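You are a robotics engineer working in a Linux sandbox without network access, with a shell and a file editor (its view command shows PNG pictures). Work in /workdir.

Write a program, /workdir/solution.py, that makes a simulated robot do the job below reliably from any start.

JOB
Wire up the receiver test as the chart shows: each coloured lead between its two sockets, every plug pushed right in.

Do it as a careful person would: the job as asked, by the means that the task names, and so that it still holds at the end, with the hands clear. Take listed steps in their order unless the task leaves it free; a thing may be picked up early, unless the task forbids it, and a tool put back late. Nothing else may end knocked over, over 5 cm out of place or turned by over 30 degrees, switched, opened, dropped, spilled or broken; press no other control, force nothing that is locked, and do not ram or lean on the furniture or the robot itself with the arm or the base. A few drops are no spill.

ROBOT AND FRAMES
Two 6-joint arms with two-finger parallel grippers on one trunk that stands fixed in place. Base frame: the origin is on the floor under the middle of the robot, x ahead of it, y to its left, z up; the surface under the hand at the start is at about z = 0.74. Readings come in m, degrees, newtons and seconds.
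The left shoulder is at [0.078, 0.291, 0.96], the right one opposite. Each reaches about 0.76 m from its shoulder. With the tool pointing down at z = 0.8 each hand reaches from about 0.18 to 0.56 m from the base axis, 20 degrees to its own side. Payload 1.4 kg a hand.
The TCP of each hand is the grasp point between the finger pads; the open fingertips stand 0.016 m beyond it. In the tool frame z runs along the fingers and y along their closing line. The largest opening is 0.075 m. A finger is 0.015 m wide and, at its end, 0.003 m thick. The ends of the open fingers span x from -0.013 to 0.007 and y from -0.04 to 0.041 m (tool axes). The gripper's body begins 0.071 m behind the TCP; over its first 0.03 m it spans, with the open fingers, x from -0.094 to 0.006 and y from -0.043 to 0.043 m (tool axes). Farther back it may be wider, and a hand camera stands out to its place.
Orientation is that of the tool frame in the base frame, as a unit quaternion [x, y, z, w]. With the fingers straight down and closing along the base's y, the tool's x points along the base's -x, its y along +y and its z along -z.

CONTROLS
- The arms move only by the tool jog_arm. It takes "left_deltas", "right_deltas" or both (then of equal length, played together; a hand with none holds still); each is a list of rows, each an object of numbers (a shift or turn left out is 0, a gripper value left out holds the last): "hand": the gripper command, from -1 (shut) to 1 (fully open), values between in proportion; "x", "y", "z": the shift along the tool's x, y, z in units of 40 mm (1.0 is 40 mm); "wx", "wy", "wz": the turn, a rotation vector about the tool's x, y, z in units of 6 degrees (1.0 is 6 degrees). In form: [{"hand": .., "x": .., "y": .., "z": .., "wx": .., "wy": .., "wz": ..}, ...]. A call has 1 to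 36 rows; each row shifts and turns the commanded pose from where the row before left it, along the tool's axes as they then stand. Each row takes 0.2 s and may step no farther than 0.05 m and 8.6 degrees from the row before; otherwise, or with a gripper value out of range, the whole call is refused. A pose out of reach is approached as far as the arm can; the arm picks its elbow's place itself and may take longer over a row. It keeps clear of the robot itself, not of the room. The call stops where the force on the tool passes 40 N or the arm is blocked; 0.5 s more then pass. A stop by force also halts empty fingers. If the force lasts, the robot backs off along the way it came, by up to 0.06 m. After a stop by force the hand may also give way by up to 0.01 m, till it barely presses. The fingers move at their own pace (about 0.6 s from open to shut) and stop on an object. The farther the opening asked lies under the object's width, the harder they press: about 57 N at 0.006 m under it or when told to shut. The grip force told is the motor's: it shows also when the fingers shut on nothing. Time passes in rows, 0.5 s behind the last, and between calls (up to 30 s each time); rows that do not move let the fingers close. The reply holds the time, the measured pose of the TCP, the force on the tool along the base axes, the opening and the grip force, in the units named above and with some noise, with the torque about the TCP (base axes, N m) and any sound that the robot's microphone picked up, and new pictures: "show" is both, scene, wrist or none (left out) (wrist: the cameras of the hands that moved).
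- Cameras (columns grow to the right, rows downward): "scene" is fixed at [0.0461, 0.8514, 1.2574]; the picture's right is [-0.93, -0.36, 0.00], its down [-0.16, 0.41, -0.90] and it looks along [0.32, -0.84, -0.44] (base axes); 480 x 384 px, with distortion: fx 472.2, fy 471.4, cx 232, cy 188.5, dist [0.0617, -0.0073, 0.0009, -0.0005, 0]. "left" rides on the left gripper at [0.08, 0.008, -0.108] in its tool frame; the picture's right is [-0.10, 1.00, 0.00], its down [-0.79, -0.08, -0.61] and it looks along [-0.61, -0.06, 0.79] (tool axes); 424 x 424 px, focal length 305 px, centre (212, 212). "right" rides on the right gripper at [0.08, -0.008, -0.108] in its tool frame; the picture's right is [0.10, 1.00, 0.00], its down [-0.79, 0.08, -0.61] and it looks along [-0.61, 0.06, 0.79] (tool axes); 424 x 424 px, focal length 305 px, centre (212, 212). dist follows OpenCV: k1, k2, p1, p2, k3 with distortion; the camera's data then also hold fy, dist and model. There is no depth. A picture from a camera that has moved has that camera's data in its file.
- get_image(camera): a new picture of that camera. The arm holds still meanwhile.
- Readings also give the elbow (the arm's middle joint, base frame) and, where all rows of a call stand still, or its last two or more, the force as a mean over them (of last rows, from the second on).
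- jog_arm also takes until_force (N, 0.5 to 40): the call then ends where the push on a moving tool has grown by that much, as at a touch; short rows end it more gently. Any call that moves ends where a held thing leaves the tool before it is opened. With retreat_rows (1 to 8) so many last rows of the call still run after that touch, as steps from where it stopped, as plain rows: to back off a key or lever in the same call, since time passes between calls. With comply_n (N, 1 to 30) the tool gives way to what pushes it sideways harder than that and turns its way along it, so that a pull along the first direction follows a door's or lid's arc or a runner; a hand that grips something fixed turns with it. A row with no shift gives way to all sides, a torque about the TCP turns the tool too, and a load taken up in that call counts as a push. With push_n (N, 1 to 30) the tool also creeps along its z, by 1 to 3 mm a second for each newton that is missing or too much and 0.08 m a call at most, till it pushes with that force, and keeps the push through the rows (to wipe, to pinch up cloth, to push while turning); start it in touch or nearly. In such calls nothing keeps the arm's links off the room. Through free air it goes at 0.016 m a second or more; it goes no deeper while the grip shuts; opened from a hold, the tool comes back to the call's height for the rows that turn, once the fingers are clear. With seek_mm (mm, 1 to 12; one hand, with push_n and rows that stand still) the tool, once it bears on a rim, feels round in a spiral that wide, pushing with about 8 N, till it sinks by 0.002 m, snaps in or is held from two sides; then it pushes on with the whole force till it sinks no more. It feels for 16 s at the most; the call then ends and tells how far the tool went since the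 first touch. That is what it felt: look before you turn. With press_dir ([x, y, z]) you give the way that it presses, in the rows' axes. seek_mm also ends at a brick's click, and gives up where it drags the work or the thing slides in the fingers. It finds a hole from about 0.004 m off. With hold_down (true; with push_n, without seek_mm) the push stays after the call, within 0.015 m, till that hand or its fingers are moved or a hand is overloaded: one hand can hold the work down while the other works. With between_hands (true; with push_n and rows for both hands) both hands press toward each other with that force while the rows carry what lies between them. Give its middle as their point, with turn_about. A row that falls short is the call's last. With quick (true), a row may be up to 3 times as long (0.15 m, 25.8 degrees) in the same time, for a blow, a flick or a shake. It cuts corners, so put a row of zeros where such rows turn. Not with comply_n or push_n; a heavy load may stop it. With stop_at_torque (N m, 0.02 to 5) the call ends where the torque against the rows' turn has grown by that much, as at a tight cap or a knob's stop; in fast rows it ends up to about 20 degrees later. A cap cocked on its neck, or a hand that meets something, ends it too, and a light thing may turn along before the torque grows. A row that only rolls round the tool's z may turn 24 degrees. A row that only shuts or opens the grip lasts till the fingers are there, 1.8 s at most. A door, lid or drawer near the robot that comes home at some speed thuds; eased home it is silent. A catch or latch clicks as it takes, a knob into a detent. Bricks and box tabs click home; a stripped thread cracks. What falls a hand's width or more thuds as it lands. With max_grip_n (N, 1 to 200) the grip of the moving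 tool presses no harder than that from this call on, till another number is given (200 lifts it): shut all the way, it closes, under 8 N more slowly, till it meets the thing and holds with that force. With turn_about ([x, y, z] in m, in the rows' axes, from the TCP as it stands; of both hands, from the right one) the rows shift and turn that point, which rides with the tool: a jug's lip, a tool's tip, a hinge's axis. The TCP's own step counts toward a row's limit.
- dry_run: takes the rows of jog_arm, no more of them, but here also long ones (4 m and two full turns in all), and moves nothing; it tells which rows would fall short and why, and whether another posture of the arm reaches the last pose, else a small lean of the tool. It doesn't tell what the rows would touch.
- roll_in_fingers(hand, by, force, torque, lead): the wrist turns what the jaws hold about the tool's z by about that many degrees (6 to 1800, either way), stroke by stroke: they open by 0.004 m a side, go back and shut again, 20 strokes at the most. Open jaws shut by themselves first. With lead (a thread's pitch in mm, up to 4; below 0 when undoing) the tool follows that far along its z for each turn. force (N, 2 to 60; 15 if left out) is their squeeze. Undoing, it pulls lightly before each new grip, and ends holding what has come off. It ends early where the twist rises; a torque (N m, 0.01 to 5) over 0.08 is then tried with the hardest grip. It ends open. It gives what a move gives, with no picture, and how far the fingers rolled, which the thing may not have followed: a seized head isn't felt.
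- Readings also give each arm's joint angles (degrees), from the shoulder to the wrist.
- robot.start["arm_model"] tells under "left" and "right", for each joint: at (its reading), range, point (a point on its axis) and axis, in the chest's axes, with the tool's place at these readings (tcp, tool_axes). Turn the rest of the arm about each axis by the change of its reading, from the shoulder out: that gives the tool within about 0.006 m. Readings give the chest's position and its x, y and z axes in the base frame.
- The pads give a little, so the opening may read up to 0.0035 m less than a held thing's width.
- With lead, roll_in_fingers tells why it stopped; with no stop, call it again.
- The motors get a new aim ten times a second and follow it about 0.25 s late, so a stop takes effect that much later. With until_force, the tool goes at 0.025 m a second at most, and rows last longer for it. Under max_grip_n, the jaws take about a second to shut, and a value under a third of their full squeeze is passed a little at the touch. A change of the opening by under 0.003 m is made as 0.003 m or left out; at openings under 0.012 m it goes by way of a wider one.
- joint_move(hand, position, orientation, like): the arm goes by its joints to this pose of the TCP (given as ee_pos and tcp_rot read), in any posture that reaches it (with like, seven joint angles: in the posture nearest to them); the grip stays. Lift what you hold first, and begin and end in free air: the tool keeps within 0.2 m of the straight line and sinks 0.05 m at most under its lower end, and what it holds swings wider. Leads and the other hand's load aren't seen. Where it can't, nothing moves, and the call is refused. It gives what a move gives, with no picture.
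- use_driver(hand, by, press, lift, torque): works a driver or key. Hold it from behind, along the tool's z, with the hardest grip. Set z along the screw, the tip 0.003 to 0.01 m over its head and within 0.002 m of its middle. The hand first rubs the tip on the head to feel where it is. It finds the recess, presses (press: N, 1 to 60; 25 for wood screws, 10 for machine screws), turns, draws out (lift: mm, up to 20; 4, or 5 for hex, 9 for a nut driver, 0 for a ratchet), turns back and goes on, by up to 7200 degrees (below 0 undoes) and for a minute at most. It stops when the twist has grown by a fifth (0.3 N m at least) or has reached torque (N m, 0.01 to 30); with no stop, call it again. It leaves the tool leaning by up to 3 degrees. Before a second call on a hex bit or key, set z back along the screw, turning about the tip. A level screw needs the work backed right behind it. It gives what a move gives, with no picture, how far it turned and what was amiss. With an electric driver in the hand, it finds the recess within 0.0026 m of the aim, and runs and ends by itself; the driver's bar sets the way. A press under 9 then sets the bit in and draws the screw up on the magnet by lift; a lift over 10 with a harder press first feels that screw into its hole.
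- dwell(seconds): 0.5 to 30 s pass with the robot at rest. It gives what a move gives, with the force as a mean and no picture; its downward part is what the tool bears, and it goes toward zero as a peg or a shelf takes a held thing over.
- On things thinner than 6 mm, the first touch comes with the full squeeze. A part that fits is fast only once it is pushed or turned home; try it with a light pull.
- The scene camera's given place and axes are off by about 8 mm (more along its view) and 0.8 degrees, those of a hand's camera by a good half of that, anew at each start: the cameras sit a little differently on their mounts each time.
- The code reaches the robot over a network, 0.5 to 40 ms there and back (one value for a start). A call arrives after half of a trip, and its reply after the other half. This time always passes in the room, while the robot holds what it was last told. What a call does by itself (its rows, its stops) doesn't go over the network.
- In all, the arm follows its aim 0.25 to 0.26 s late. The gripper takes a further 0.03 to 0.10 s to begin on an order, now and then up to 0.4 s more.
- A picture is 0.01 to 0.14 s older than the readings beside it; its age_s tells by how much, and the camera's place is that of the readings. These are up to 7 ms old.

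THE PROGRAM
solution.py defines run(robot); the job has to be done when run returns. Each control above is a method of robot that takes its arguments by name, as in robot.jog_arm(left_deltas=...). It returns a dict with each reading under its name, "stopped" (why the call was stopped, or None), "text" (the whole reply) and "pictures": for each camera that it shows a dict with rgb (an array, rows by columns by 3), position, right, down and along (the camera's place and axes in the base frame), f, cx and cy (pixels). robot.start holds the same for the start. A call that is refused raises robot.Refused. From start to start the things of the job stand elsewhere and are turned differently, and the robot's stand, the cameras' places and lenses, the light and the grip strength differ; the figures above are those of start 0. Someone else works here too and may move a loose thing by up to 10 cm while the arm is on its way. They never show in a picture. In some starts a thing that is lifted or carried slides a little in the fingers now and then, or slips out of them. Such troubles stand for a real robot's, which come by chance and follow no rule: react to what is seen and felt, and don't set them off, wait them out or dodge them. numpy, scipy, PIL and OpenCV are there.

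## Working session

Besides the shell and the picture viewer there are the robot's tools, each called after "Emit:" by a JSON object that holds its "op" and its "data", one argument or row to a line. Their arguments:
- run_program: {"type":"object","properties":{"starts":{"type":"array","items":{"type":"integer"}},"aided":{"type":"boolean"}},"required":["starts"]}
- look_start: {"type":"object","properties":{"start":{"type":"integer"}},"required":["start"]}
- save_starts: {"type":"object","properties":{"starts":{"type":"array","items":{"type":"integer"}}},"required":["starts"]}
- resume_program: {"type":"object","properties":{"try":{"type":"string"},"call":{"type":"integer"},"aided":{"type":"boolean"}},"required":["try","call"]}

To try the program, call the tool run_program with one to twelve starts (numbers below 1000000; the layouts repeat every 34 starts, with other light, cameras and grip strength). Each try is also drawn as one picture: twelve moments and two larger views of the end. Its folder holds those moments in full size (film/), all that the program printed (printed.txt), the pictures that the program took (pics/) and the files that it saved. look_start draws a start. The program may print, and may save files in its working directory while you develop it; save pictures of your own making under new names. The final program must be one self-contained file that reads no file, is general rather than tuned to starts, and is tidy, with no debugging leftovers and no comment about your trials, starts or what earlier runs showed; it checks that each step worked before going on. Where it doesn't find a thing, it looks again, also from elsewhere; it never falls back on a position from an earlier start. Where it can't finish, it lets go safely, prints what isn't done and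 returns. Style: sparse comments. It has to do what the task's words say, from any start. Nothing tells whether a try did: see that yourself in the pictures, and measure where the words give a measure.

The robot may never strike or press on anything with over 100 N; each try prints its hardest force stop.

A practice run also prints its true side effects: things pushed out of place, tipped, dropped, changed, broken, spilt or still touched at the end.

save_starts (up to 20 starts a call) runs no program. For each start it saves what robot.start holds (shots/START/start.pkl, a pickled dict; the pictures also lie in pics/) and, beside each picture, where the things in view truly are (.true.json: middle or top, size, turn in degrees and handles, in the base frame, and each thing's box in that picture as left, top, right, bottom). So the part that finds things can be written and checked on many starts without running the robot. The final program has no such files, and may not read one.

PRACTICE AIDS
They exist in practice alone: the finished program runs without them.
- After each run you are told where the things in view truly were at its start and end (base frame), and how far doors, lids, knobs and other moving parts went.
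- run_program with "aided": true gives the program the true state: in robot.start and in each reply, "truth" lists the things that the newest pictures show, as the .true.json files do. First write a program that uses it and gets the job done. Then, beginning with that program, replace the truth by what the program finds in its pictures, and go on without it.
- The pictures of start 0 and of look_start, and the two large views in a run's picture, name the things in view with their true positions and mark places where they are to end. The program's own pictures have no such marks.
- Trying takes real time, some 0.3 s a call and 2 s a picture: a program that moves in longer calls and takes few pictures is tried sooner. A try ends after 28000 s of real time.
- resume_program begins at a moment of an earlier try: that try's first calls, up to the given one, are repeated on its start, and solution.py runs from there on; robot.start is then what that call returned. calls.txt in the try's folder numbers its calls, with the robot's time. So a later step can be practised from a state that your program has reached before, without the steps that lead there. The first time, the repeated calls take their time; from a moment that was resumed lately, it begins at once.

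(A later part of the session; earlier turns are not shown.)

```bash
cd /workdir; cat src/j_job.py
```

```text
Plug = namedtuple('Plug', 'colour T')
INSERTING = (grip(38, -0.0085), grip(34, -0.0075), grip(30, -0.0085))
OUTLOOKS = ((-0.11, 0.155, 0.16, 0), (-0.12, 0.23, 0.17, 0), (-0.1, 0.1, 0.15, 5), (-0.16, 0.2, 0.18, 0))
SHIFTING = [grip(pitch, tip) for pitch in (38, 30, 20, 10, 0, -12) for tip in (-0.004, 0.003, -0.009, 0.009)]


class Bench:
    def __init__(self, robot):
        self.arms = [Arm(robot, 'left'), Arm(robot, 'right')]
        self.wiring, self.order, self.loose, self.seated = {}, [], [], {}
        self.home, self.pushes, self.tries, self.moves = set(), Counter(), Counter(), Counter()

    def stand_at(self, x, y, z, pitch, **how):
        """Takes the left hand to a place in the base frame, and the right one opposite."""
        move_both({arm: [inv(arm.board) @ hand_pose([x, y * arm.sign, z], pitch)] for arm in self.arms}, **how)

    def park(self):
        self.stand_at(0.29, 0.31, 0.95, 20)

    def find_board(self):
        move_both({arm: [raised(arm.read, 0.98)] for arm in self.arms})
        found = {}
        for y, z, pitch in ((0.13, 0.94, 37), (0.2, 0.99, 30), (0.11, 0.92, 46), (0.25, 0.95, 38)):
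            self.stand_at(0.31, y, z, pitch, look=True)
            for arm in self.arms:
                view = arm.picture()
                board, camera = search_board(view), view.T
                if arm.mount is None:
                    arm.mount = find_mount(view, inv(arm.read) @ camera)
                if board is not None and arm.mount is not None:
                    found[arm] = inv(board) @ camera @ inv(arm.mount), arm.q
                trace('search', arm.side, board is not None, arm.mount is not None, view=view)
            if len(found) == 2 and all(np.array_equal(q, arm.q) for arm, (_, q) in found.items()):
                break
        else:
            raise Setback('the instruments were not found')
        boards = [arm.read @ inv(tool) for arm, (tool, _) in found.items()]
        x, y, _ = np.mean(boards, 0)[:3, 3]
        for arm, (tool, _) in found.items():
            arm.board = pose([x, y, MAT_HEIGHT], turn('z', np.mean([heading(board) for board in boards])))
            arm.learn(tool)
        self.stand_at(0.235, 0.16, 0.95, -16, look=True)
        for arm in self.arms:
            arm.find_base()

    def read_chart(self):
        """Looks at the chart from several places until two readings agree."""
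        readings = []
        for y, yaw, pitch in itertools.product((0.1, 0.14), (0, -14, 14), (64, 70)):
            move_both({arm: [hand_pose([-0.05, y * arm.sign, 0.21], pitch, yaw)] for arm in self.arms}, look=True)
            for arm in self.arms:
                view = arm.picture()
                wiring = chart_wiring(view)
                trace('chart', arm.side, wiring, view=view)
                if wiring and wiring in readings:
                    self.wiring = wiring
                    return
                readings.append(wiring)
        raise Setback('the chart could not be read')

    def open_sockets(self, colour):
        return [socket for socket in self.wiring[colour] if socket not in self.seated]

    def lead_of(self, socket):
        return next(colour for colour, sockets in self.wiring.items() if socket in sockets)

    def plugs(self, colour):
        return [plug for plug in self.loose if plug.colour == colour]

    def check_sockets(self, view, evidence):
        for colour, sockets in self.wiring.items():
            for socket in sockets:
                if view.fixed and view.sees(view.project(SOCKETS[socket] - [[0, 0, 0], [0.04, 0, 0]]), 10).all():
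                    evidence.setdefault(socket, []).append(plug_in_socket(view, colour, socket))
        for socket, sightings in evidence.items():
            fit, _ = max(sightings, key=lambda sighting: sighting[0].sure)
            if fit.sure > SURELY_IN:
                self.seated[socket] = fit.T
            else:
                self.seated.pop(socket, None)

    def find_loose(self, views):
        """Notes the plugs on the mat; tells whether all are accounted for beyond doubt."""
        sightings = []
        for view in views:
            for T in self.seated.values():
                draw_plug(view.hidden, view, T, grown=0.002)
            for colour in filter(self.open_sockets, self.wiring):
                sightings += [(sure - abs(T[1, 3] - view.T[1, 3]) - 0.5 * (not view.fixed), Plug(colour, T))
                              for sure, T in lying_plugs(view, colour)]
        self.loose, doubts = [], False
        for sure, plug in sorted(sightings, key=lambda s: -s[0]):
            known = self.plugs(plug.colour)
            if (sure > 2.9 and len(known) < len(self.open_sockets(plug.colour))
                    and not any(same_plug(plug.T, other.T) for other in known)):
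                self.loose.append(plug)
                doubts = sure < 3.4
        trace('survey', doubts, *['%s %.0f,%.0f,%.0f' % (p.colour[:3], *p.T[:2, 3] * 1000, heading(p.T)) for p in sorted(self.loose, key=lambda p: -p.T[1, 3])])
        return len(self.loose) + len(self.seated) == 12 and not doubts

    def survey(self):
        """Looks at the sockets and the mat, from more places if plugs are missing."""
        views, evidence = [], {}
        for x, y, z, pitch in OUTLOOKS:
            move_both({arm: [hand_pose([x, y * arm.sign, z], pitch)] for arm in self.arms}, look=True)
            for arm in self.arms:
                view = arm.look()
                self.check_sockets(view, evidence)
                views.append(view)
            trace('sockets', *['%d:%.2f/%.1f' % (k, e[-1][0].sure, e[-1][1] * 1000) for k, e in sorted(evidence.items())])
            if self.find_loose(views) and (self.loose or len(evidence) == 12):
                break
        self.home -= {socket for socket, sightings in evidence.items()
                      if all(fit.sure <= SURELY_IN or proud > 0.0055 for fit, proud in sightings)}
        self.park()

    def obstacles(self, plug):
        """Points on the other plugs and the near part of their cords."""
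        body = itertools.product(np.linspace(PLUG_REAR, PLUG_FRONT, 8), (-PLUG_HALF, PLUG_HALF), (-0.003, PLUG_HALF))
        sleeve = itertools.product(np.arange(-0.03, PLUG_REAR, 0.004), (-0.003, 0.003), [0.002])
        cord = itertools.product(np.arange(-0.06, -0.03, 0.004), [0], [0.002])
        points, others = [*body, *sleeve, *cord], [other.T for other in self.loose] + list(self.seated.values())
        return np.vstack([place(T, points) for T in others if T is not plug.T] + [np.ones(3)])

    def outward(self, colour):
        """Sorts the leads from the middle outward: by their sockets, then by where their plugs lie."""
        lying = np.mean([plug.T[1, 3] for plug in self.plugs(colour)] or 0)
        return 5 * abs(SOCKET_Y[list(self.wiring[colour])].mean()) + abs(lying) - 0.1 * lying

    def shade(self, y, colours):
        """How far a plug at y would lie under the cords of these leads, once they are plugged in."""
        spans = [SOCKET_Y[list(self.wiring[colour])] for colour in colours]
        return sum(np.maximum(0, np.minimum(y - span.min(), span.max() - y) + ELBOW_ROOM) for span in spans)

    def crowding(self, y, colour):
        return sum(np.maximum(0, ELBOW_ROOM - np.abs(y - plug.T[1, 3])) for plug in self.loose if plug.colour != colour)

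    def stubborn(self, plug):
        """Every few tries, a plug is tried with the other arm and without regard for room."""
        return self.tries[plug.colour] % 4 == 3

    def arms_for(self, plug, y):
        middle = (plug.T[1, 3] + y) / 2
        return sorted(self.arms, key=lambda arm: -arm.sign * (middle + arm.board[1, 3]), reverse=self.stubborn(plug))

    def can_pick(self, arm, plug, goal):
        roomy = self.stubborn(plug) or finger_room(goal, self.obstacles(plug)).min() > PLUG_HALF - 0.001
        way_down = [shifted(goal, [-0.003, 0, z]) for z in (0.085, 0.05, 0.034, 0.017, -0.002)]
        return roomy and clears_boxes(goal) and arm.reaches(way_down)

    def way_in(self, plug, T, socket):
        """An arm and a grip that take a plug from T into the socket, or None."""
        for hold, arm in itertools.product(INSERTING, self.arms_for(plug, SOCKET_Y[socket])):
            goals = [pose(SOCKETS[socket] + d) @ hold for d in ([TOUCHING - 0.004, 0, 0.03], [HOME + 0.005, 0, 0])]
            if self.can_pick(arm, plug, T @ hold) and arm.reaches(goals, PUSH_FORCE + 2):
                return arm, hold
        return None

    def shift(self, plug, spot):
        """Lays a plug at another spot of the mat; tells whether an arm could reach both."""
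        for hold, arm in itertools.product(SHIFTING, self.arms_for(plug, spot[1, 3])):
            rests = [spot @ pose([0, 0, 0.0004 * tilt], turn('y', -tilt)) @ hold for tilt in (0, 8, 16)]
            rest = next(filter(clears_boxes, rests), rests[0])
            if self.can_pick(arm, plug, plug.T @ hold) and self.can_pick(arm, plug, rest):
                trace('SHIFT', plug.colour, np.round(plug.T[:2, 3] * 1000), round(heading(plug.T)), np.round(spot[:2, 3] * 1000), round(heading(spot)), arm.side, 'p%.0f' % np.degrees(np.arcsin(hold[0, 2])))
                self.handle(arm, plug, hold, lay, rest)
                return True
        return False

    def spots(self, plug, y, socket):
        """Free spots at y from which a plug can be taken to its socket; beside another plug it is best set ahead."""
        others = [other for other in self.loose if other is not plug]
        close = any(0.01 < abs(other.T[1, 3] - y) < 0.03 and other.colour != plug.colour for other in others)
        straight = [(x, 0) for x in ((-0.04, -0.062) if close else (-0.062, -0.05, -0.039))]
        for x, yaw in straight + [(-0.036, 28), (-0.036, -28)]:
            spot = pose([x, y, REST_Z], turn('z', yaw))
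            free = all(apart(spot, other.T) > 0.015 for other in others)
            if free and self.way_in(plug, shifted(spot, [-0.005, 0, 0]), socket):
                yield spot

    def other_spots(self, plug, socket):
        """Where to lay a plug that cannot go in from where it is: in line with it, else nearer its socket."""
        now = plug.T[1, 3]
        near = np.clip(now, SOCKET_Y[socket] - 0.1, SOCKET_Y[socket] + 0.1)
        steps = np.sign(SOCKET_Y[socket] - now) * np.array([0, 0.012, -0.012, 0.028, -0.028, 0.05])
        for y in dict.fromkeys(np.clip(np.r_[now + steps[:3], near + steps], -0.305, 0.305)):
            yield from (spot for spot in self.spots(plug, y, socket) if distance(spot, plug.T) > 0.008)

    def make_room(self, colour):
        """Moves a plug of this lead from under where the earlier leads will hang; tells whether it did."""
        plugs = sorted(self.plugs(colour), key=lambda plug: plug.T[1, 3])
        earlier = self.order[:self.order.index(colour)]
        self.moves[colour] += 1
        now = np.array([plug.T[1, 3] for plug in plugs])
        ys = np.r_[now, np.arange(-0.32, 0.321, 0.002)]
        pairs = np.stack(np.meshgrid(ys, ys), -1).reshape(-1, 2)
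        width = pairs[:, 1] - pairs[:, 0]
        strain = np.clip(width, ELBOW_ROOM, 0.12) - width
        pinch = np.c_[self.shade(pairs, earlier), self.crowding(pairs, colour), strain]
        effort = np.abs(pairs - now) + 0.05 * (pairs != now)
        pair = pairs[((pinch ** 2).sum(1) / 0.0006 + effort.sum(1)).argmin()]
        k = int(pair[1] > now[1] or pair[0] == now[0])
        socket = self.wiring[colour][1 - k]
        return pair[k] != now[k] and any(self.shift(plugs[k], spot) for spot in self.spots(plugs[k], pair[k], socket))

    def next_plug(self, colour):
        plugs, sockets = sorted(self.plugs(colour), key=lambda plug: -plug.T[1, 3]), self.open_sockets(colour)
        if len(plugs) < 2:
            return plugs[0], min(sockets, key=lambda socket: abs(SOCKET_Y[socket] - plugs[0].T[1, 3]))

        def strain(k, j):
            pull = (SOCKET_Y[sockets[j]] - plugs[1 - k].T[1, 3]) * (1 - 2 * k)
            return max(0, pull - 0.1) + 0.03 * (k != j) + (pull < 0.025)

        k, j = min(itertools.product((0, 1), (0, 1)), key=lambda kj: strain(*kj))
        return plugs[k], sockets[j]

    def handle(self, arm, plug, hold, action, goal):
        """Picks a loose plug and lays or seats it; if that fails, it is laid back."""
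        pick(arm, plug, hold, self.obstacles(plug))
        try:
            return action(arm, plug.colour, goal)
        except Setback:
            if arm.holding:
                lay(arm, plug.colour, shifted(plug.T @ hold, [0, 0, 0.003]))
            raise

    def leave_in(self, arm, socket, snapped):
        self.seated[socket] = pose(SOCKETS[socket] + [HOME, 0, 0])
        if snapped:
            self.home.add(socket)
        let_go(arm, look=not snapped)
        if not snapped:
            view = arm.look()
            fit, proud = plug_in_socket(view, self.lead_of(socket), socket)
            self.seated[socket] = fit.T
            if self.pushes[socket] > 1 and fit.sure > SURELY_IN and proud < 0.002:
                self.home.add(socket)
            trace('inspect', socket, np.round([proud * 1000, fit.sure], 2), draw=(view, fit.T))

    def push_again(self, socket):
        plug = Plug(self.lead_of(socket), self.seated[socket])
        self.pushes[socket] += 1
        arm, hold = self.way_in(plug, plug.T, socket) or (self.arms_for(plug, SOCKET_Y[socket])[0], INSERTING[0])
        trace('AGAIN', socket, arm.side)
        pick(arm, plug, hold, self.obstacles(plug))
        self.leave_in(arm, socket, push_home(arm, plug.colour, socket, *pin_tip(arm, plug.colour, socket))[0])

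    def bring_in(self, colour):
        """Seats a plug of this lead, or first lays it where it can be taken for that."""
        plug, socket = self.next_plug(colour)
        self.tries[colour] += 1
        way = self.tries[colour] % 4 and self.way_in(plug, plug.T, socket)
        if way:
            arm, hold = way
            trace('SEAT', plug.colour, np.round(plug.T[:2, 3] * 1000), round(heading(plug.T)), socket, arm.side, 'p%.0f' % np.degrees(np.arcsin(hold[0, 2])))
            self.leave_in(arm, socket, self.handle(arm, plug, hold, seat, socket))
            self.tries.clear()
        elif not any(self.shift(plug, spot) for spot in self.other_spots(plug, socket)):
            raise Setback('no arm reaches the %s plug' % colour)

    def prepare(self, colour, later):
        """Clears the mat under where this lead will hang; tells whether a plug was moved."""
        for other in later:
            under = [self.shade(plug.T[1, 3], [colour]) > 0.008 for plug in self.plugs(other)]
            if len(under) == 2 and any(under) and self.moves[other] < 4 and self.make_room(other):
                return True
        return False

    def step(self):
        """Does the next thing; tells whether there was one."""
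        for socket in self.seated:
            if socket not in self.home and self.pushes[socket] < 6:
                self.push_again(socket)
                return True
        todo = [colour for colour in self.order if self.plugs(colour) and self.tries[colour] < 12]
        if not todo:
            return False
        colour, *later = todo
        if len(self.open_sockets(colour)) < 2 or not self.prepare(colour, later):
            self.bring_in(colour)
        return True

    def recover(self):
        """Lets go and lifts any hand that is still down."""
        for arm in self.arms:
            for last in (False, False, True):
                try:
                    if arm.tool()[2, 3] < TRAVEL_Z - 0.01 or arm.holding:
                        let_go(arm)
                except Setback:
                    if last:
                        raise

    def work(self):
        self.find_board()
        self.read_chart()
        idle = 0
        for _ in range(100):
            self.survey()
            self.order = self.order or sorted(self.wiring, key=self.outward)
            trace('STEP', bench=self)
            if len(self.home) == 12:
                return
            try:
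                idle = 0 if self.step() else idle + 1
            except Setback as setback:
                trace('SETBACK', setback)
                print('Planning anew: %s.' % setback)
                self.recover()
            if idle > 2:
                return


def run(robot):
    bench = Bench(robot)
    try:
        bench.work()
    except (Setback, robot.Refused) as setback:
        print('Stopped: %s.' % setback)
    bench.park()
    for socket in sorted(set(range(12)) - bench.home):
        print('Not done: socket %d from the left has %s.'
              % (socket + 1, 'a plug that may not be right in' if socket in bench.seated else 'no plug'))
    print('%d of 12 plugs are pushed home.' % len(bench.home))
```

```bash
cd /workdir; cat src/g_arm.py; cat src/a_geo.py
```

```text
class Setback(Exception):
    """A step did not work; the hand lets go and the job is planned anew."""


def off_base(T, front=BASE_FRONT):
    """A pose, moved ahead as far as it takes to keep a low hand camera off the robot's own base."""
    x, _, z = place(T, CAMERA)
    return shifted(T, [max(0, front + CAMERA_ROOM - x), 0, 0]) if T[2, 3] < 0.9 and z < T[2, 3] + 0.1 else T


class Arm:
    """Moves one hand in the board frame, correcting its readings by what its camera sees of the panels."""

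    def __init__(self, robot, side):
        self.robot, self.side, self.sign = robot, side, 1 if side == 'left' else -1
        chest = pose(robot.start['chest position'], upright(np.array(robot.start['chest axes']).T))
        self.chain = Chain(robot.start['arm_model'][side], chest)
        self.take(robot.start)
        self.aim = self.read
        self.board, self.offsets, self.error, self.mount = np.eye(4), np.zeros(6), np.zeros(6), None
        self.sag, self.lead, self.drift, self.held, self.lost = np.zeros(6), np.zeros(6), np.zeros(2), None, False
        self.base_edge = np.array([-1.0, 0, 0])
        self.spread = np.diag(np.square([0.03, 0.03, 0.06] + [0.035] * 6))

    def take(self, reply):
        self.reply, self.gap = reply, reply[self.side + '_finger_gap']
        self.holding = 0.008 < self.gap < 0.0135 and reply[self.side + '_finger_force'] > 12
        self.read = pose(reply[self.side + '_ee_pos'], Rotation.from_quat(reply[self.side + '_tcp_rot']).as_matrix())
        self.q = self.chain.solve(self.read, np.radians(reply[self.side + '_joint angles'])[Chain.JOINTS])

    def tool(self):
        T = self.chain.forward(self.q + self.offsets)[0]
        return inv(self.board) @ about(T[:3, 3], self.error) @ T

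    def joints(self, tool):
        T = off_base(self.board @ tool, place(self.board, self.base_edge)[0] + 0.002)
        return self.chain.solve(about(T[:3, 3], -self.error) @ T, self.q + self.offsets) - self.offsets

    def learn(self, tool):
        """Updates the board's place and the joints' offsets from the tool's true pose; the rest is a local error."""
        for update in (True, False):
            true, (T, J) = self.board @ tool, self.chain.forward(self.q + self.offsets)
            self.error = np.r_[true[:3, 3] - T[:3, 3], rotvec(true[:3, :3] @ T[:3, :3].T)]
            if update:
                x, y, _ = true[:3, 3] - self.board[:3, 3]
                H = np.c_[[[-1, 0, y], [0, -1, -x], [0, 0, 0], [0, 0, 0], [0, 0, 0], [0, 0, -1]], J]
                gain = self.spread @ H.T @ inv(H @ self.spread @ H.T + np.diag(np.square([0.005] * 3 + [0.02] * 3)))
                step, self.spread = gain @ self.error, self.spread - gain @ H @ self.spread
                self.board = about(self.board[:3, 3], np.r_[step[:2], 0, 0, 0, step[2]]) @ self.board
                self.offsets = self.offsets + step[3:]

    def rows(self, poses, step=0.04, spin=8.0):
        rows, at = [], self.aim
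        for goal in poses:
            shift, twist = goal[:3, 3] - at[:3, 3], rotvec(at[:3, :3].T @ goal[:3, :3])
            n = int(max(np.linalg.norm(shift) / step, np.degrees(np.linalg.norm(twist)) / spin)) + 1
            for k in range(n):
                R = at[:3, :3] @ Rotation.from_rotvec(twist * k / n).as_matrix()
                rows.append(dict(zip(ROW_KEYS, (np.r_[shift @ R, twist] / ROW_UNITS / n).tolist())))
            at = goal
        return rows

    def follow(self, rows, short):
        """Keeps track of the commanded pose; short is how far, in metres and degrees, the last row fell short."""
        for k, row in enumerate(rows, 1):
            step = np.array([row.get(key, 0) for key in ROW_KEYS]) * ROW_UNITS
            if k == len(rows) and short:
                length = np.linalg.norm(step[:3]) + 0.1 * np.linalg.norm(step[3:])
                step *= 1 - min(1, (float(short[0]) + 0.1 * np.radians(float(short[1]))) / (length + 1e-9))
            self.aim = self.aim @ about(np.zeros(3), step)

    def command(self, q, push=0.0):
        """The pose to ask for so that the soft joints stand at q while the held plug is pushed towards the panels."""
        if push:
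            T, J = self.chain.forward(q + self.offsets)
            force = self.board[:3, 0] * push
            lever = np.zeros(3) if self.held is None else T[:3, :3] @ place(self.held, [PIN_TIP, 0, 0])
            q = q + J.T @ np.r_[force, np.cross(lever, force)] / STIFFNESS
        return off_base(self.chain.forward(q + self.sag)[0])

    def path(self, goals):
        qs = [self.q] + [self.joints(goal) for goal in goals]
        self.lead = np.clip(qs[-1] - qs[-2], -SLACK, SLACK)
        return [self.command(q) for q in qs[1:-1] + [qs[-1] + self.lead]]

    def reaches(self, goals, push=0.0):
        qs = [self.joints(goal) for goal in goals]
        for q, goal in zip(qs, goals):
            true = self.chain.forward(q + self.offsets)[0][:3, 3] + self.error[:3]
            cramped = not np.allclose(self.command(q), self.chain.forward(q + self.sag)[0])
            if cramped or np.linalg.norm(true - (self.board @ goal)[:3, 3]) > 0.001:
                return False
        poses = [self.command(q) for q in qs] + [self.command(qs[-1], push)]
        try:
            reply = self.robot.dry_run(**{self.side + '_deltas': self.rows(poses, 1, 170)})
        except self.robot.Refused:
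            return False
        trace('dry', self.side, np.round(goals[-1][:3, 3] * 1000), reply['text'].replace('\n', ' ')[:260])
        return 'every row is in reach' in reply['text']

    def drive(self, poses, step=0.04, opening=None, look=False, still=0):
        """Runs through commanded poses; tells why it ended early, if it did."""
        rows = self.rows(poses, step) + [{} for _ in range(still)]
        if opening is not None:
            rows[0]['hand'] = 2 * opening / WIDEST - 1
        return play({self: rows}, look)

    def note_sag(self):
        """Learns from a move that ended in free air how far the joints trail their command."""
        lag = self.chain.solve(self.aim, self.q) - self.sag - self.lead - self.q
        if self.lost or np.abs(lag).max() > 0.05:
            self.aim, self.lost = self.chain.forward(self.q + self.sag + self.lead)[0], False
            trace('RESYNC', self.side, np.round(np.degrees(lag), 1))
        else:
            self.sag = self.sag + 0.4 * np.clip(lag, -0.03, 0.03)
        trace('   lag', self.side, np.round(np.degrees(lag), 2), np.round(np.degrees(self.sag), 2))

    def move(self, *goals, free=True, **how):
        hitch = self.drive(self.path(goals), **how)
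        trace('move', self.side, np.round(goals[-1][:3, 3] * 1000), 'off', np.round((self.tool() - goals[-1])[:3, 3] * 1000, 1), hitch)
        if hitch:
            raise Setback(hitch)
        if free:
            self.note_sag()
            if distance(self.tool(), goals[-1]) > 0.018:
                raise Setback('the hand is held up by something')

    def settle(self, goal, allowed):
        """Nudges the joints through their friction until the tool is within the allowed distances of the goal."""
        spent = 0
        for _ in range(3):
            tool = self.tool()
            miss = goal[:3, 3] - tool[:3, 3]
            spent += np.linalg.norm(miss)
            if np.linalg.norm(miss / allowed) < 1 or spent > 0.012:
                return
            weights = np.r_[np.min(allowed) / np.array(allowed), 0.05, 0.05, 0.05]
            A = self.chain.forward(self.q)[1] * weights[:, None]
            b = np.r_[miss, rotvec(goal[:3, :3] @ tool[:3, :3].T)] * weights
            dq = np.linalg.solve(A.T @ A + 1e-4 * np.eye(6), A.T @ b)
            aim = self.chain.solve(self.aim, self.q) - self.sag
            lead = np.maximum((aim - self.q) * np.sign(dq), 0.7 * SLACK) * np.sign(dq)
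            matters = np.abs(dq) * np.linalg.norm(A, axis=0) > 0.0002
            self.drive([self.command(np.where(matters, self.q + dq + lead, aim))])
            trace('  settle', np.round((self.tool() - goal)[:3, 3] * 1000, 1))

    def picture(self):
        pictures = self.reply.get('pictures') or {}
        view = View(pictures.pop(self.side, None) or self.robot.get_image(camera=self.side)['pictures'][self.side])
        view.gap = self.gap
        return view

    def look(self, learn=True, within=1.0):
        """A picture, placed in the board frame."""
        view, tool = self.picture(), self.tool()
        view.T = tool @ self.mount
        view.hidden = finger_mask(view, tool, self.gap)
        board = track_board(view, np.eye(4))
        view.fixed = board is not None and np.linalg.norm(place(board, tool[:3, 3]) - tool[:3, 3]) < within
        if view.fixed:
            view.T = inv(board) @ view.T
        view.tool, view.shares = view.T @ inv(self.mount), colour_shares(view)
        trace('look', self.side, view.fixed, np.round((view.tool - tool)[:3, 3] * 1000, 1), np.round(np.degrees(rotvec(view.tool[:3, :3] @ tool[:3, :3].T)), 1), view=view)
        if view.fixed and learn:
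            self.learn(view.tool)
        return view

    def find_base(self):
        """Places the front edge of the robot's own base on the board, by a picture from above it."""
        view = self.look().seen_from(inv(self.board))
        xs, ys = BASE_FRONT + np.arange(-0.032, 0.032, 0.0005), view.T[1, 3] + np.linspace(-0.04, 0.04, 17)
        shade = view.lookup(view.log, view.project(np.stack(np.meshgrid(xs, ys, BASE_TOP), -1)[:, :, 0]))
        changes = np.linalg.norm(np.median(shade[:, 4:] - shade[:, :-4], 0), axis=-1) > 0.15
        x = xs[changes.argmax() + 4] if changes.any() else BASE_FRONT + 0.01
        self.base_edge = place(inv(self.board), [x, ys.mean(), BASE_TOP])
        trace('base', self.side, round(x * 1000, 1), changes.any(), edge=self.base_edge)


def play(moves, look=False):
    """Plays each arm's rows so that they end together; tells why they ended early, if they did."""
    robot, count = next(iter(moves)).robot, max(map(len, moves.values()))
    for first in range(0, count, 36):
        last = min(first + 36, count)
        batch = {arm: ([{}] * (count - len(rows)) + rows)[first:last] for arm, rows in moves.items()}
        reply = robot.jog_arm(**{arm.side + '_deltas': rows for arm, rows in batch.items()},
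                              show='wrist' if look and last == count else 'none')
        shorts = re.findall(r'(\w+) hand out of reach.*?row (\d+).*?short by ([\d.]+) m and ([\d.]+)', reply['text'])
        played = min([int(row) for _, row, _, _ in shorts] + [36])
        hitch = reply['stopped'] or ('a pose is out of reach' if 'hand out of reach' in reply['text'] else None)
        for arm, rows in batch.items():
            arm.take(reply)
            arm.follow(rows[:played], next((short[2:] for short in shorts if short[0] == arm.side), None))
            arm.aim, arm.lost = arm.read if reply['stopped'] else arm.aim, arm.lost or bool(hitch)
        if hitch:
            return hitch
    return None


def move_both(goals, **how):
    hitch = play({arm: arm.rows(arm.path(poses)) for arm, poses in goals.items()}, **how)
    trace('both', hitch)
    for arm in goals if not hitch else ():
        arm.note_sag()
"""Wires up the receiver test.

Board frame: origin on the mat under the middle of the socket row, x into the panels, y to the left, z up.
Plug frame: origin in the middle of the plug, x towards the pin.
"""
import copy
import itertools
import re
from collections import Counter, namedtuple

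import cv2
import numpy as np
from scipy.ndimage import map_coordinates
from scipy.spatial.transform import Rotation

MAT_HEIGHT = 0.75
SOCKET_Z, SOCKET_RADIUS = 0.052, 0.007
SOCKET_Y = np.array([0.232, 0.192, 0.144, 0.104, 0.064, 0.024, -0.024, -0.064, -0.104, -0.144, -0.192, -0.232])
BOX_Y, BOX_TOP = (0.252, 0.084, -0.084, -0.252), 0.088
BOX_TINTS = np.array([[-0.28, 0.36], [-0.04, 0.08], [-0.15, -0.15], [0.24, -0.12]])
FINGER = np.array([[-46, 2.2, -30], [-16.5, 0, 1.8], [-4.3, 0, 15.3], [6.7, 0, 16], [6.7, 2.6, 16], [6.5, 7.6, -10.6],
                   [6.7, 19.6, -40]]) / 1000
PLUG_HALF, PLUG_REAR, PLUG_FRONT, PIN_TIP = 0.0057, -0.0178, 0.0131, 0.029
REST_Z = 0.0072
LEAD_TINTS = {'red': (1.04, -0.1), 'yellow': (0.2, -1.12), 'green': (-0.69, -0.5), 'blue': (-0.41, 0.54)}
INKS = {'red': (0.72, 0.33, 0.32), 'black': (0.27, 0.27, 0.27), 'yellow': (0.85, 0.73, 0.39),
        'green': (0.34, 0.59, 0.41), 'blue': (0.32, 0.44, 0.71), 'white': (0.75, 0.75, 0.75)}
LYING = (0.003, 0.003, 1e-5, 1e-4, 1e-4, 0.15)
STIFFNESS = np.array([80, 80, 80, 10, 10, 10])
SLACK = np.radians([0.2, 0.45, 0.4, 0.4, 0.38, 0.27])
ROW_KEYS, ROW_UNITS = ('x', 'y', 'z', 'wx', 'wy', 'wz'), np.repeat([0.04, np.radians(6)], 3)
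CAMERA, CAMERA_ROOM = (0.08, 0, -0.108), 0.028
BASE_FRONT, BASE_TOP = 0.165, 0.85
PUSH_FORCE = 22
SURELY_IN = 0.75
WIDEST, RELEASE, ELBOW_ROOM = 0.075, 0.018, 0.025
TRAVEL_Z, CARRY_Z = 0.105, 0.09
STANDOFF, TOUCHING, HOME = -0.046, -0.029, -0.013


def turn(axis, degrees):
    return Rotation.from_euler(axis, degrees, degrees=True).as_matrix()


def rotvec(R):
    return Rotation.from_matrix(R).as_rotvec()


def pose(p, R=np.eye(3)):
    T = np.eye(4)
    T[:3, :3], T[:3, 3] = R, p
    return T


def place(T, X):
    return np.asarray(X) @ T[:3, :3].T + T[:3, 3]


def shifted(T, d):
    return pose(d) @ T


def about(pivot, step):
    """The motion that turns by step[3:] about the pivot and shifts by step[:3]."""
    R = Rotation.from_rotvec(step[3:]).as_matrix()
    return pose(pivot - R @ pivot + step[:3], R)


def unit(v):
    return v / np.linalg.norm(v, axis=-1, keepdims=True)


def upright(M):
    u, _, vt = np.linalg.svd(M)
    return u @ vt


def heading(T):
    return np.degrees(np.arctan2(T[1, 0], T[0, 0]))


def distance(a, b):
    return np.linalg.norm(a[:3, 3] - b[:3, 3])


def hand_pose(p, pitch, yaw=0.0):
    """Fingers down, leaning forward by pitch."""
    return pose(p, turn('z', yaw) @ turn('y', 180 - pitch))


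inv = np.linalg.inv
```

```bash
cd /workdir; cat src/d_plug.py; cat dev/trace.py; cat dev/replay.py; cat /tmp/r1.py
```

```text
def plug_outline(view, T):
    """The silhouette of a plug's body, a box with rounded edges."""
    rounding, E = 0.0012, np.eye(3)
    half = np.array([(PLUG_FRONT - PLUG_REAR) / 2, PLUG_HALF, PLUG_HALF]) - rounding
    middle = E[0] * (PLUG_FRONT + PLUG_REAR) / 2
    eye = place(inv(T), view.T[:3, 3])
    X, outward = [], []
    for axis, sa, sb in itertools.product(range(3), (-1, 1), (-1, 1)):
        a, b = sa * E[axis - 1], sb * E[axis - 2]
        corner = middle + half * (a + b)
        ray = eye - corner
        if (ray @ a > 0) != (ray @ b > 0):
            n = unit(np.cross(E[axis], ray))
            n *= np.sign(n @ (a + b))
            ts = np.linspace(-0.9, 0.9, 8 if axis else 14) * half[axis]
            X += [corner + t * E[axis] + rounding * n for t in ts]
            outward += [[E[axis], n]] * len(ts)
    return place(T, X), np.array(outward) @ T[:3, :3].T


def tint(log):
    return log[..., [0, 2]] - log[..., [1]]


def on_mat(view):
    u, v = np.meshgrid(*map(np.arange, view.size))
    x, y, _ = np.moveaxis(view.on_plane(np.stack([u, v], -1), 2, 0), -1, 0)
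    return (x < -0.008) & (x > -0.225) & (np.abs(y) < 0.335) & (view.hidden == 0)


def colour_shares(view):
    """How much each pixel looks like each lead's colour, from 0 to 1, judged against the grey mat."""
    mat = on_mat(view)
    grey = np.median(view.log[mat] if mat.sum() > 2000 else view.log.reshape(-1, 3), 0)
    hue = tint(view.log - grey)
    plain = np.clip(2 - np.linalg.norm(hue, axis=-1) / 0.15, 0, 1)
    light = (view.log - grey).mean(-1)
    ground = cv2.medianBlur(np.clip(128 + 100 * light * mat * plain, 0, 255).astype(np.uint8), 91)
    light = light - (ground - 128.0) / 100
    shares = {'black': plain * np.clip((-light - 0.22) / 0.28, 0, 1), 'white': plain * np.clip(light / 0.45, 0, 1)}
    for colour, full in LEAD_TINTS.items():
        share = hue @ full / (np.array(full) @ full)
        astray = np.linalg.norm(hue - share[..., None] * full, axis=-1)
        shares[colour] = np.clip(share / 0.8, 0, 1) * np.clip(2 - astray / 0.2, 0, 1)
    return shares


def plug_contrast(view, colour):
    """An image in which a plug of this colour is darker than what is around it."""
    if colour in LEAD_TINTS:
        return np.exp(-tint(view.log) @ unit(np.array(LEAD_TINTS[colour])) * 0.5)
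    return view.smooth.max(-1) if colour == 'black' else 400 - view.smooth.min(-1)


class Fit(namedtuple('Fit', 'T edges inside around')):
    """A plug's pose, the share of its outline that lies on edges, and the share of its colour in and around it."""

    @property
    def sure(self):
        return self.edges + self.inside - 0.7 * self.around


def fit_plug(view, colour, T, sigma, reaches, starts=((0, 0, 0),), wariness=20):
    """Refines a plug's pose from several starts; sigma says how far it may shift and turn, in its own axes."""
    fits, contrast, share = [], plug_contrast(view, colour), view.shares[colour]
    for start in starts:
        guess = T @ pose(start)
        change, found, seen = align(view.seen_from(guess), contrast, plug_outline, np.eye(4), np.zeros(3),
                                    sigma, reaches, floor=0.015)
        body = draw_plug(np.zeros_like(view.hidden), view, guess @ change)
        ring = cv2.dilate(body, np.ones((11, 11))) - cv2.dilate(body, np.ones((3, 3)))
        fits.append(Fit(guess @ change, found / max(seen, 12), cv2.mean(share, body)[0], cv2.mean(share, ring)[0]))
    return max(fits, key=lambda fit: fit.sure - wariness * distance(fit.T, T))


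def along(axis, *millimetres):
    return np.outer(millimetres, np.eye(3)['xyz'.index(axis)]) / 1000


def draw_plug(image, view, T, origin=0, grown=0.0):
    sides = (-0.0055 - grown, 0.0055 + grown)
    corners = list(itertools.product((PLUG_REAR - 4 * grown, PLUG_FRONT + grown), sides, sides))
    uv = np.clip(view.project(place(T, corners)) - origin, -2000, 2000)
    return cv2.fillConvexPoly(image, cv2.convexHull(np.round(uv * 16).astype(np.int32)), 1, shift=4)


def tail_share(view, share, T):
    """How much of a cord shows behind the plug."""
    behind = [[[x, y, 0] for y in np.linspace(-0.004, 0.004, 9)] for x in np.arange(-0.044, -0.023, 0.004)]
    uv = view.project(place(T, behind))
    return (view.lookup(share, uv) * view.sees(uv)).max(1).mean()


def pin_share(view, T):
    """How clearly a bright pin stands out in front of the plug."""
    ahead = [[[x, y, 0] for x in np.linspace(0.018, 0.026, 5)] for y in (-0.004, -0.001, 0, 0.001, 0.004)]
    uv = view.project(place(T, ahead))
    across = view.lookup(view.log, uv).mean((1, 2))
    return np.clip((across[1:4].max() - max(across[0], across[4])) / 0.15, 0, 1) if view.sees(uv).all() else 0.5


def match_plug(view, own, filled, middle):
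    """The lying plug near a spot whose silhouette is best filled and has least of its own colour around it."""
    scale = view.f / ((middle - view.T[:3, 3]) @ view.T[:3, 2])
    half, reach, rim = int(0.028 * scale), int(0.011 * scale), int(0.003 * scale)
    at, side = np.round(view.project(middle)), 2 * (half + reach) + 1
    inner, outer = (cv2.getRectSubPix(np.pad(image, 1), (side, side), at + 1) for image in (filled, own))
    tries = []
    for yaw in range(-90, 90, 10):
        mask = draw_plug(np.zeros((2 * half + 1,) * 2, np.float32), view, pose(middle, turn('z', yaw)), at - half)
        ring = cv2.dilate(mask, np.ones((2 * rim + 1,) * 2)) - mask
        match = (cv2.matchTemplate(inner, mask / mask.sum(), cv2.TM_CCORR)
                 - cv2.matchTemplate(outer, ring / ring.sum(), cv2.TM_CCORR))
        _, score, _, shift = cv2.minMaxLoc(match)
        tries.append((score, pose(view.on_plane(view.project(middle) + shift - reach, 2, REST_Z), turn('z', yaw))))
    score, T = max(tries, key=lambda t: t[0])
    ways = T, T @ pose([PLUG_REAR + PLUG_FRONT, 0, 0], turn('z', 180))
    return score, max(ways, key=lambda T: tail_share(view, own, T) + pin_share(view, T))


def lying_plugs(view, colour):
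    """The plugs of a colour that lie on the mat, each with a measure of how sure it is."""
    own = (view.shares[colour] * (view.hidden == 0)).astype(np.float32)
    other = 0.6 * np.max([share for name, share in view.shares.items() if name != colour], 0).astype(np.float32)
    spots = np.stack(np.meshgrid(np.arange(-0.3, -0.008, 0.002), np.arange(-0.42, 0.42, 0.002), REST_Z), -1)[:, :, 0]
    uv = view.project(spots)
    cover = cv2.blur(view.lookup(own, uv) * view.sees(uv), (5, 5))
    cover[cv2.blur(cover, (19, 19)) > 0.7] = 0
    plugs = []
    for _ in range(24):
        _, most, _, at = cv2.minMaxLoc(cover)
        if most < 0.6:
            break
        cv2.circle(cover, at, 7, 0, -1)
        score, T = match_plug(view, own, np.maximum(own, other), spots[at[::-1]])
        if score > 0.3:
            T, edges, inside, _ = fit_plug(view, colour, T, LYING, (4, 3, 2, 1.5), along('x', 0, 9, -9), 10)
            whole = view.sees(view.project(place(T, [[x, 0, 0] for x in (-0.034, -0.015, 0, 0.018)]))).all()
            if whole and T[0, 3] < -0.006:
                plugs.append((score + inside + edges + tail_share(view, own, T) + pin_share(view, T), T))
    return plugs


def apart(a, b):
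    """The least distance between the axes of two plugs."""
    axis = along('x', *range(-30, 31, 5))
    return np.linalg.norm(place(a, axis)[:, None] - place(b, axis), axis=-1).min()


def same_plug(a, b):
    return (np.abs(place(inv(b), a[:3, 3])[:2]) < [0.03, 0.009]).all()


import os, pickle, time, traceback
np.set_printoptions(precision=4, suppress=True, linewidth=200)
_T = dict(f=open('log.txt', 'w'), n=0, robot=None, t=0, calls=0, truth=[], t0=time.time(), steps=0)
def trace(*a, view=None, truth=None, draw=None, bench=None, edge=None):
    a = list(a)
    if edge is not None and _T.get('B') is not None: a += ['true x', round(place(_T['B'], edge)[0] * 1000, 1)]
    if view is not None:
        _T['n'] += 1; view.n = _T['n']; os.makedirs('views', exist_ok=True); a.append('#%d' % view.n)
        pickle.dump(dict(f=view.f, rgb=cv2.imencode('.png', view.rgb)[1], T=view.T, tool=getattr(view, 'tool', None), gap=view.gap, truth=_T['truth']), open('views/%03d.pkl' % view.n, 'wb'))
    if draw is not None:
        pickle.dump(draw[1], open('views/%03d.T' % draw[0].n, 'wb'))
    if truth is not None and _T['truth'] and _T.get('B') is not None:
        arm, colour, T = truth
        c = [(place(inv(_T['B']), t['centre']), t) for t in _T['truth'] if t['name'].startswith(colour + ' banana')]
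        if c:
            p, t = min(c, key=lambda c: np.linalg.norm(c[0] - T[:3, 3])); a += ['| true-est', np.round((p - T[:3, 3]) * 1000, 1), t.get('tilt')]
    if bench is not None:
        _T['steps'] += 1
        pickle.dump(dict(seated=bench.seated, home=bench.home, wiring=bench.wiring, order=bench.order, arms=[{k: getattr(m, k) for k in ('board', 'offsets', 'error', 'mount', 'spread', 'sag', 'drift', 'aim', 'base_edge')} for m in bench.arms], start=_T['start'], B=_T.get('B')), open('state%02d.pkl' % _T['steps'], 'wb'))
        a.append(_T['steps'])
        if _T['steps'] > MAX_STEPS: raise KeyboardInterrupt
    print('%4d %6.1f' % (_T['calls'], _T['t']), *a, file=_T['f'], flush=True)
class _Robot:
    def __init__(s, r): s.r = r; s.start = dict(r.start); s.Refused = r.Refused
    def __getattr__(s, k):
        def f(**kw):
            r = getattr(s.r, k)(**kw); _T['calls'] += 1; _T['t'] = r.get('time', _T['t'])
            if r.get('truth'): _T['truth'] = r['truth']
            if r.get('stopped'): trace('STOPPED', r['stopped'])
            for l in r['text'].split('\n'):
                if l.startswith('heard') or (k != 'dry_run' and 'reach' in l): trace('TEXT', l)
            return r
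        return f
def _board(T):
    V0 = dict(red=(.304, .246), yellow=(.194, .136), black=(.084, .026), blue=(-.026, -.084), green=(-.136, -.194), white=(-.246, -.304)); P, V = [], []
    for c, v in V0.items():
        t = sorted({tuple(t['centre']) for t in T if t['name'] == c + ' banana plug'}, key=lambda t: -t[1])
        if len(t) == 2: P += t; V += v
    if len(P) < 4: return None
    a = np.polyfit(V, np.array(P)[:, :2], 1); u = a[0] / np.linalg.norm(a[0]); n = np.array([u[1], -u[0]])
    return pose(np.r_[a[1] + 0.063 * n, 0.749], turn('z', np.degrees(np.arctan2(n[1], n[0]))))
_rng = np.random.default_rng()
def _troubles():
    global carry, push
    _carry, _push = carry, push
    def carry(arm, colour, goal):
        if _rng.random() < DROPS:
            t = _rng.random(); a = raised(arm.tool(), CARRY_Z); b = raised(goal, CARRY_Z)
            arm.move(a, shifted(a, t * (b - a)[:3, 3]), step=0.025); trace('DROP', round(t, 2))
            arm.drive([], opening=0.03, still=2); arm.drive([], opening=0, still=1)
        return _carry(arm, colour, goal)
    def push(arm, hole, tip, most, rock):
        global PUSH_FORCE
        if rock < 1.2: _T['weak'] = _rng.random() < WEAK
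        if _T['weak']:
            trace('WEAK'); return press(arm, [arm.command(arm.q, f) for f in (4, 8, 11, 11, 8, 2)])
        return _push(arm, hole, tip, most, rock)
_run = run
def run(robot):
    r = _Robot(robot); _troubles()
    if RESUME:
        S = pickle.loads(RESUME); r.start.update(S['start']); _T['B'] = S['B']
        def restore(b):
            b.seated, b.wiring, b.home, b.order = S['seated'], S['wiring'], S['home'], S.get('order', [])
            for m, d in zip(b.arms, S['arms']): m.__dict__.update(d)
        Bench.find_board = restore; Bench.read_chart = lambda b: None
    else:
        _T['B'] = _board(r.start.get('truth') or [])
    _T['start'] = {k: r.start[k] for k in ('arm_model', 'chest position', 'chest axes')}
    try: _run(r)
    except KeyboardInterrupt: print('step limit')
    except Exception: trace(traceback.format_exc()); print(traceback.format_exc()[-500:])
    if _T['truth'] and _T.get('B') is not None: trace('FINAL', *['%s%s' % (t['name'][:3], np.round(place(inv(_T['B']), t['centre']) * 1000).astype(int).tolist()) for t in _T['truth'] if 'banana' in t['name']])
    trace('END real %.0f s' % (time.time() - _T['t0']))
"""board-frame views from a final run's pics"""
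import sys; sys.path.insert(0,'dev')
from lib import *
def trace(*a,**k): pass
import builtins; builtins.trace=trace
def given(side):
    s=1 if side=='left' else -1
    return pose([.08,.008*s,-.108],upright(np.array([[-.1*s,1,0],[-.79,-.08*s,-.61],[-.61,-.06*s,.79]]).T))
def setup(run,side):
    v=View(load('runs/%s/pics/002_%s'%(run,side))); v.gap=.075
    cam=v.T; B=search_board(v); m=find_mount(v,given(side)); return B,m
def fix(run,side,n,B,m,gap,err=np.eye(4)):
    v=View(load('runs/%s/pics/%03d_%s'%(run,n,side))); v.gap=gap
    read=v.T@inv(given(side)); best=None
    tool=err@inv(B)@v.T@inv(m); v.T=tool@m; v.hidden=finger_mask(v,tool,gap)
    b=track_board(v,np.eye(4)); v.fixed=b is not None
    if v.fixed: v.T=inv(b)@v.T; err=inv(b)@err
    v.tool=v.T@inv(m); v.shares=colour_shares(v); v.read=read
    return v,err
import sys; sys.path.insert(0,'/workdir/dev')
from replay import *
run='033_start311'; B,m=setup(run,'right'); err=np.eye(4); ims=[]
for n in (287,291,292,294,295,296,297,298,300,301,302,303,304,305,306,308):
    v,err=fix(run,'right',n,B,m,.011 if n>292 else .028,err)
    if n==287: L=lying_plugs(v,'white'); print([(round(s,2),np.round(T[:2,3]*1000),round(heading(T))) for s,T in L]); T=max([p for p in L if abs(p[1][1,3]+.256)<.01],key=lambda p:p[0])[1]; print(T[:3,3]*1000,heading(T)); continue
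    if n<294: T=unrolled(fit_plug(v,'white',T,(0.0002, 0.003, 0.003, 0.003, 0.005, 0.1), (6, 4, 3, 2, 1.5)).T); print(n,v.fixed,T[:3,3]*1000); P=T
    else:
        if n==294: held=between_fingers(inv(v.tool)@T); print('held',(inv(held)-INSERTING[0])[:3,3]*1000)
        f=fit_plug(v,'white',v.tool@held,(0.0002, 0.0002, 0.002, 0.001, 0.006, 0.001), (3, 2, 1.5),along('z', 0, -2, 2, -4, 4, -6, 6), 30)
        hole=socket_pose(v,10); P=v.tool@held
        print(n,v.fixed,'hole',np.round((hole[:3,3]-SOCKETS[10])*1000,1),'tip',np.round(place(inv(hole)@P,[PIN_TIP,0,0])*1000,1),'refit',np.round((inv(P)@f.T)[:3,3]*1000,1),np.round(f[1:],2),'read',np.round(v.read[:3,3]*1000,1))
    im=draw(v,[(v.project(plug_outline(v,P)[0]),(255,0,255)),(v.project(place(P,[PIN_TIP,0,0])),(0,0,255)),(v.project(PANEL[0]),(0,255,0))],scale=3,gamma=.8)[420:800,480:820]
    cv2.putText(im,str(n),(3,18),0,.7,(0,255,255),2); ims.append(im)
mont(ims,'v/a.png',5,.8)
```

```bash
cd /workdir; python3 /tmp/r1.py; grep -n "" runs/033_start311/calls.txt | sed -n 275,330p | cut -c1-260; cat runs/033_start311/printed.txt | head -40
```

```text
[(np.float32(4.23), array([ -65., -302.]), -4), (np.float32(4.12), array([ -64., -256.]), -6), (np.float32(4.06), array([ -64., -256.]), -6), (np.float32(3.33), array([ -69., -302.]), 176), (np.float32(3.33), array([ -70., -258.]), -1), (np.float32(2.67), array([ -60., -307.]), -4)]
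[ -64.1525 -255.9271    7.2   ] -6.088889987330568
291 True [ -64.245  -256.7347    6.7733]
292 True [ -64.2794 -257.0213    6.5161]
held [-0.7442  0.     -0.9319]
294 True hole [-0.2  0.1  0. ] tip [-35.5 -70.6 -45.5] refit [ 0. -0. -0.] [0.56 0.13 0.04] read [ 353.5 -316.9  778.2]
295 True hole [-0.1  0.2  0. ] tip [-17.    0.3   1.1] refit [ 0.  -0.   1.7] [0.56 0.03 0.  ] read [ 371.2 -248.8  824.1]
296 True hole [0.  0.4 0. ] tip [-1.7 -0.2 -1.8] refit [ 0.  -0.   1.7] [0.69 0.03 0.  ] read [ 390.4 -250.9  823.2]
297 True hole [0.  0.4 0. ] tip [-3.1 -0.8  1.5] refit [ 0.  -0.   1.6] [0.56 0.03 0.  ] read [ 388.6 -251.4  826.5]
298 True hole [0.1 0.4 0. ] tip [-3.  -0.6  0.5] refit [ 0.  -0.   1.8] [0.56 0.04 0.  ] read [ 388.7 -251.5  825.1]
300 True hole [-0.   0.4  0. ] tip [-2.9  0.4 -0.5] refit [ 0.  -0.   1.6] [0.59 0.03 0.  ] read [ 388.8 -250.2  824.5]
301 True hole [0.  0.3 0. ] tip [ 1.2 -0.1 -2.6] refit [ 0.  -0.   1.8] [0.62 0.04 0.  ] read [ 392.5 -251.6  821.6]
302 True hole [-0.   0.5  0. ] tip [ 5.1 -0.1 -2.5] refit [-0.  -0.   1.8] [0.75 0.02 0.  ] read [ 396.3 -250.8  821.7]
303 True hole [0. 0. 0.] tip [ 0.1  0.2 -2.4] refit [ 0.  -0.   1.7] [0.69 0.03 0.  ] read [ 390.4 -251.7  823. ]
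304 True hole [-0.2 -0.  -0. ] tip [ 1.1  0.  -0.8] refit [0.  0.  0.7] [0.53 0.04 0.01] read [ 391.5 -251.3  822.5]
305 True hole [-0.2  0.6 -0. ] tip [ 2.8  1.3 -1. ] refit [0.  0.  0.8] [0.53 0.03 0.01] read [ 392.4 -249.4  823.2]
306 True hole [-0.2  0.9 -0. ] tip [ 2.7  0.9 -0.8] refit [0.  0.  0.8] [0.53 0.04 0.01] read [ 394.3 -250.3  822.3]
308 True hole [-0.2  0.9 -0. ] tip [ 2.8  0.8 -1. ] refit [0.  0.  0.9] [0.53 0.04 0.  ] read [ 394.7 -250.3  822.3]
275:275 450.7 s jog_arm
276:276 455.0 s jog_arm
277:277 455.0 s dry_run
278:278 455.1 s dry_run
279:279 456.8 s jog_arm
280:280 458.7 s jog_arm
281:281 461.9 s jog_arm
282:282 461.9 s dry_run
283:283 461.9 s dry_run
284:284 463.6 s jog_arm
285:285 465.4 s jog_arm
286:286 467.9 s jog_arm
287:287 471.0 s jog_arm
288:288 475.0 s jog_arm
289:289 479.6 s jog_arm
290:290 479.7 s dry_run
291:291 479.7 s dry_run
292:292 481.4 s jog_arm
293:293 483.3 s jog_arm
294:294 485.7 s jog_arm
295:295 489.0 s jog_arm
296:296 493.0 s jog_arm
297:297 497.3 s jog_arm
298:298 497.4 s dry_run
299:299 497.4 s dry_run
300:300 497.4 s dry_run
301:301 497.5 s dry_run
302:302 499.1 s jog_arm
303:303 500.9 s jog_arm
304:304 503.1 s jog_arm
305:305 506.1 s jog_arm
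306:306 509.8 s jog_arm
307:307 514.2 s jog_arm
308:308 514.2 s dry_run
309:309 514.3 s dry_run
310:310 516.0 s jog_arm
311:311 517.7 s jog_arm
312:312 520.0 s jog_arm
313:313 522.9 s jog_arm
314:314 526.6 s jog_arm
315:315 531.0 s jog_arm
316:316 531.0 s dry_run
317:317 531.1 s dry_run
318:318 532.9 s jog_arm
319:319 534.6 s jog_arm
320:320 536.8 s jog_arm
321:321 539.7 s jog_arm
322:322 543.5 s jog_arm
323:323 547.9 s jog_arm
324:324 547.9 s dry_run
325:325 548.0 s dry_run
326:326 549.7 s jog_arm
327:327 551.5 s jog_arm
328:328 553.8 s jog_arm
329:329 556.9 s jog_arm
330:330 560.8 s jog_arm
Planning anew: stopped in row 6 (right hand): the force on the tool passed its limit at 47 N (the readings are from after the stop); the commanded pose is now the measured one.
Planning anew: stopped in row 5 (right hand): the force on the tool passed its limit at 40 N (the readings are from after the stop); the commanded pose is now the measured one.
Planning anew: stopped in row 5 (right hand): the force on the tool passed its limit at 40 N (the readings are from after the stop); the commanded pose is now the measured one.
Planning anew: stopped in row 5 (right hand): the force on the tool passed its limit at 40 N (the readings are from after the stop); the commanded pose is now the measured one.
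Planning anew: stopped in row 5 (right hand): the force on the tool passed its limit at 40 N (the readings are from after the stop); the commanded pose is now the measured one.
Planning anew: stopped in row 5 (right hand): the force on the tool passed its limit at 40 N (the readings are from after the stop); the commanded pose is now the measured one.
Planning anew: stopped in row 5 (right hand): the force on the tool passed its limit at 40 N (the readings are from after the stop); the commanded pose is now the measured one.
Planning anew: stopped in row 5 (right hand): the force on the tool passed its limit at 40 N (the readings are from after the stop); the commanded pose is now the measured one.
Planning anew: stopped in row 5 (right hand): the force on the tool passed its limit at 40 N (the readings are from after the stop); the commanded pose is now the measured one.
Planning anew: stopped in row 5 (right hand): the force on the tool passed its limit at 40 N (the readings are from after the stop); the commanded pose is now the measured one.
Planning anew: stopped in row 5 (right hand): the force on the tool passed its limit at 40 N (the readings are from after the stop); the commanded pose is now the measured one.
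Planning anew: stopped in row 6 (right hand): the force on the tool passed its limit at 40 N (the readings are from after the stop); the commanded pose is now the measured one.
Planning anew: stopped in row 6 (right hand): the force on the tool passed its limit at 40 N (the readings are from after the stop); the commanded pose is now the measured one.
Planning anew: stopped in row 6 (right hand): the force on the tool passed its limit at 40 N (the readings are from after the stop); the commanded pose is now the measured one.
Planning anew: stopped in row 6 (right hand): the force on the tool passed its limit at 40 N (the readings are from after the stop); the commanded pose is now the measured one.
Planning anew: stopped in row 6 (right hand): the force on the tool passed its limit at 40 N (the readings are from after the stop); the commanded pose is now the measured one.
Planning anew: the white plug is not where it was.
Planning anew: stopped in row 6 (right hand): the force on the tool passed its limit at 40 N (the readings are from after the stop); the commanded pose is now the measured one.
Planning anew: stopped in row 5 (right hand): the force on the tool passed its limit at 40 N (the readings are from after the stop); the commanded pose is now the measured one.
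Planning anew: stopped in row 5 (right hand): the force on the tool passed its limit at 45 N (the readings are from after the stop); the commanded pose is now the measured one.
Planning anew: stopped in row 5 (right hand): the force on the tool passed its limit at 46 N (the readings are from after the stop); the commanded pose is now the measured one.
Planning anew: the white plug is not where it was.
Planning anew: stopped in row 5 (right hand): the force on the tool passed its limit at 40 N (the readings are from after the stop); the commanded pose is now the measured one.
Planning anew: the white plug is not where it was.
Not done: socket 10 from the left has no plug.
Not done: socket 11 from the left has no plug.
Not done: socket 12 from the left has no plug.
9 of 12 plugs are pushed home.
```

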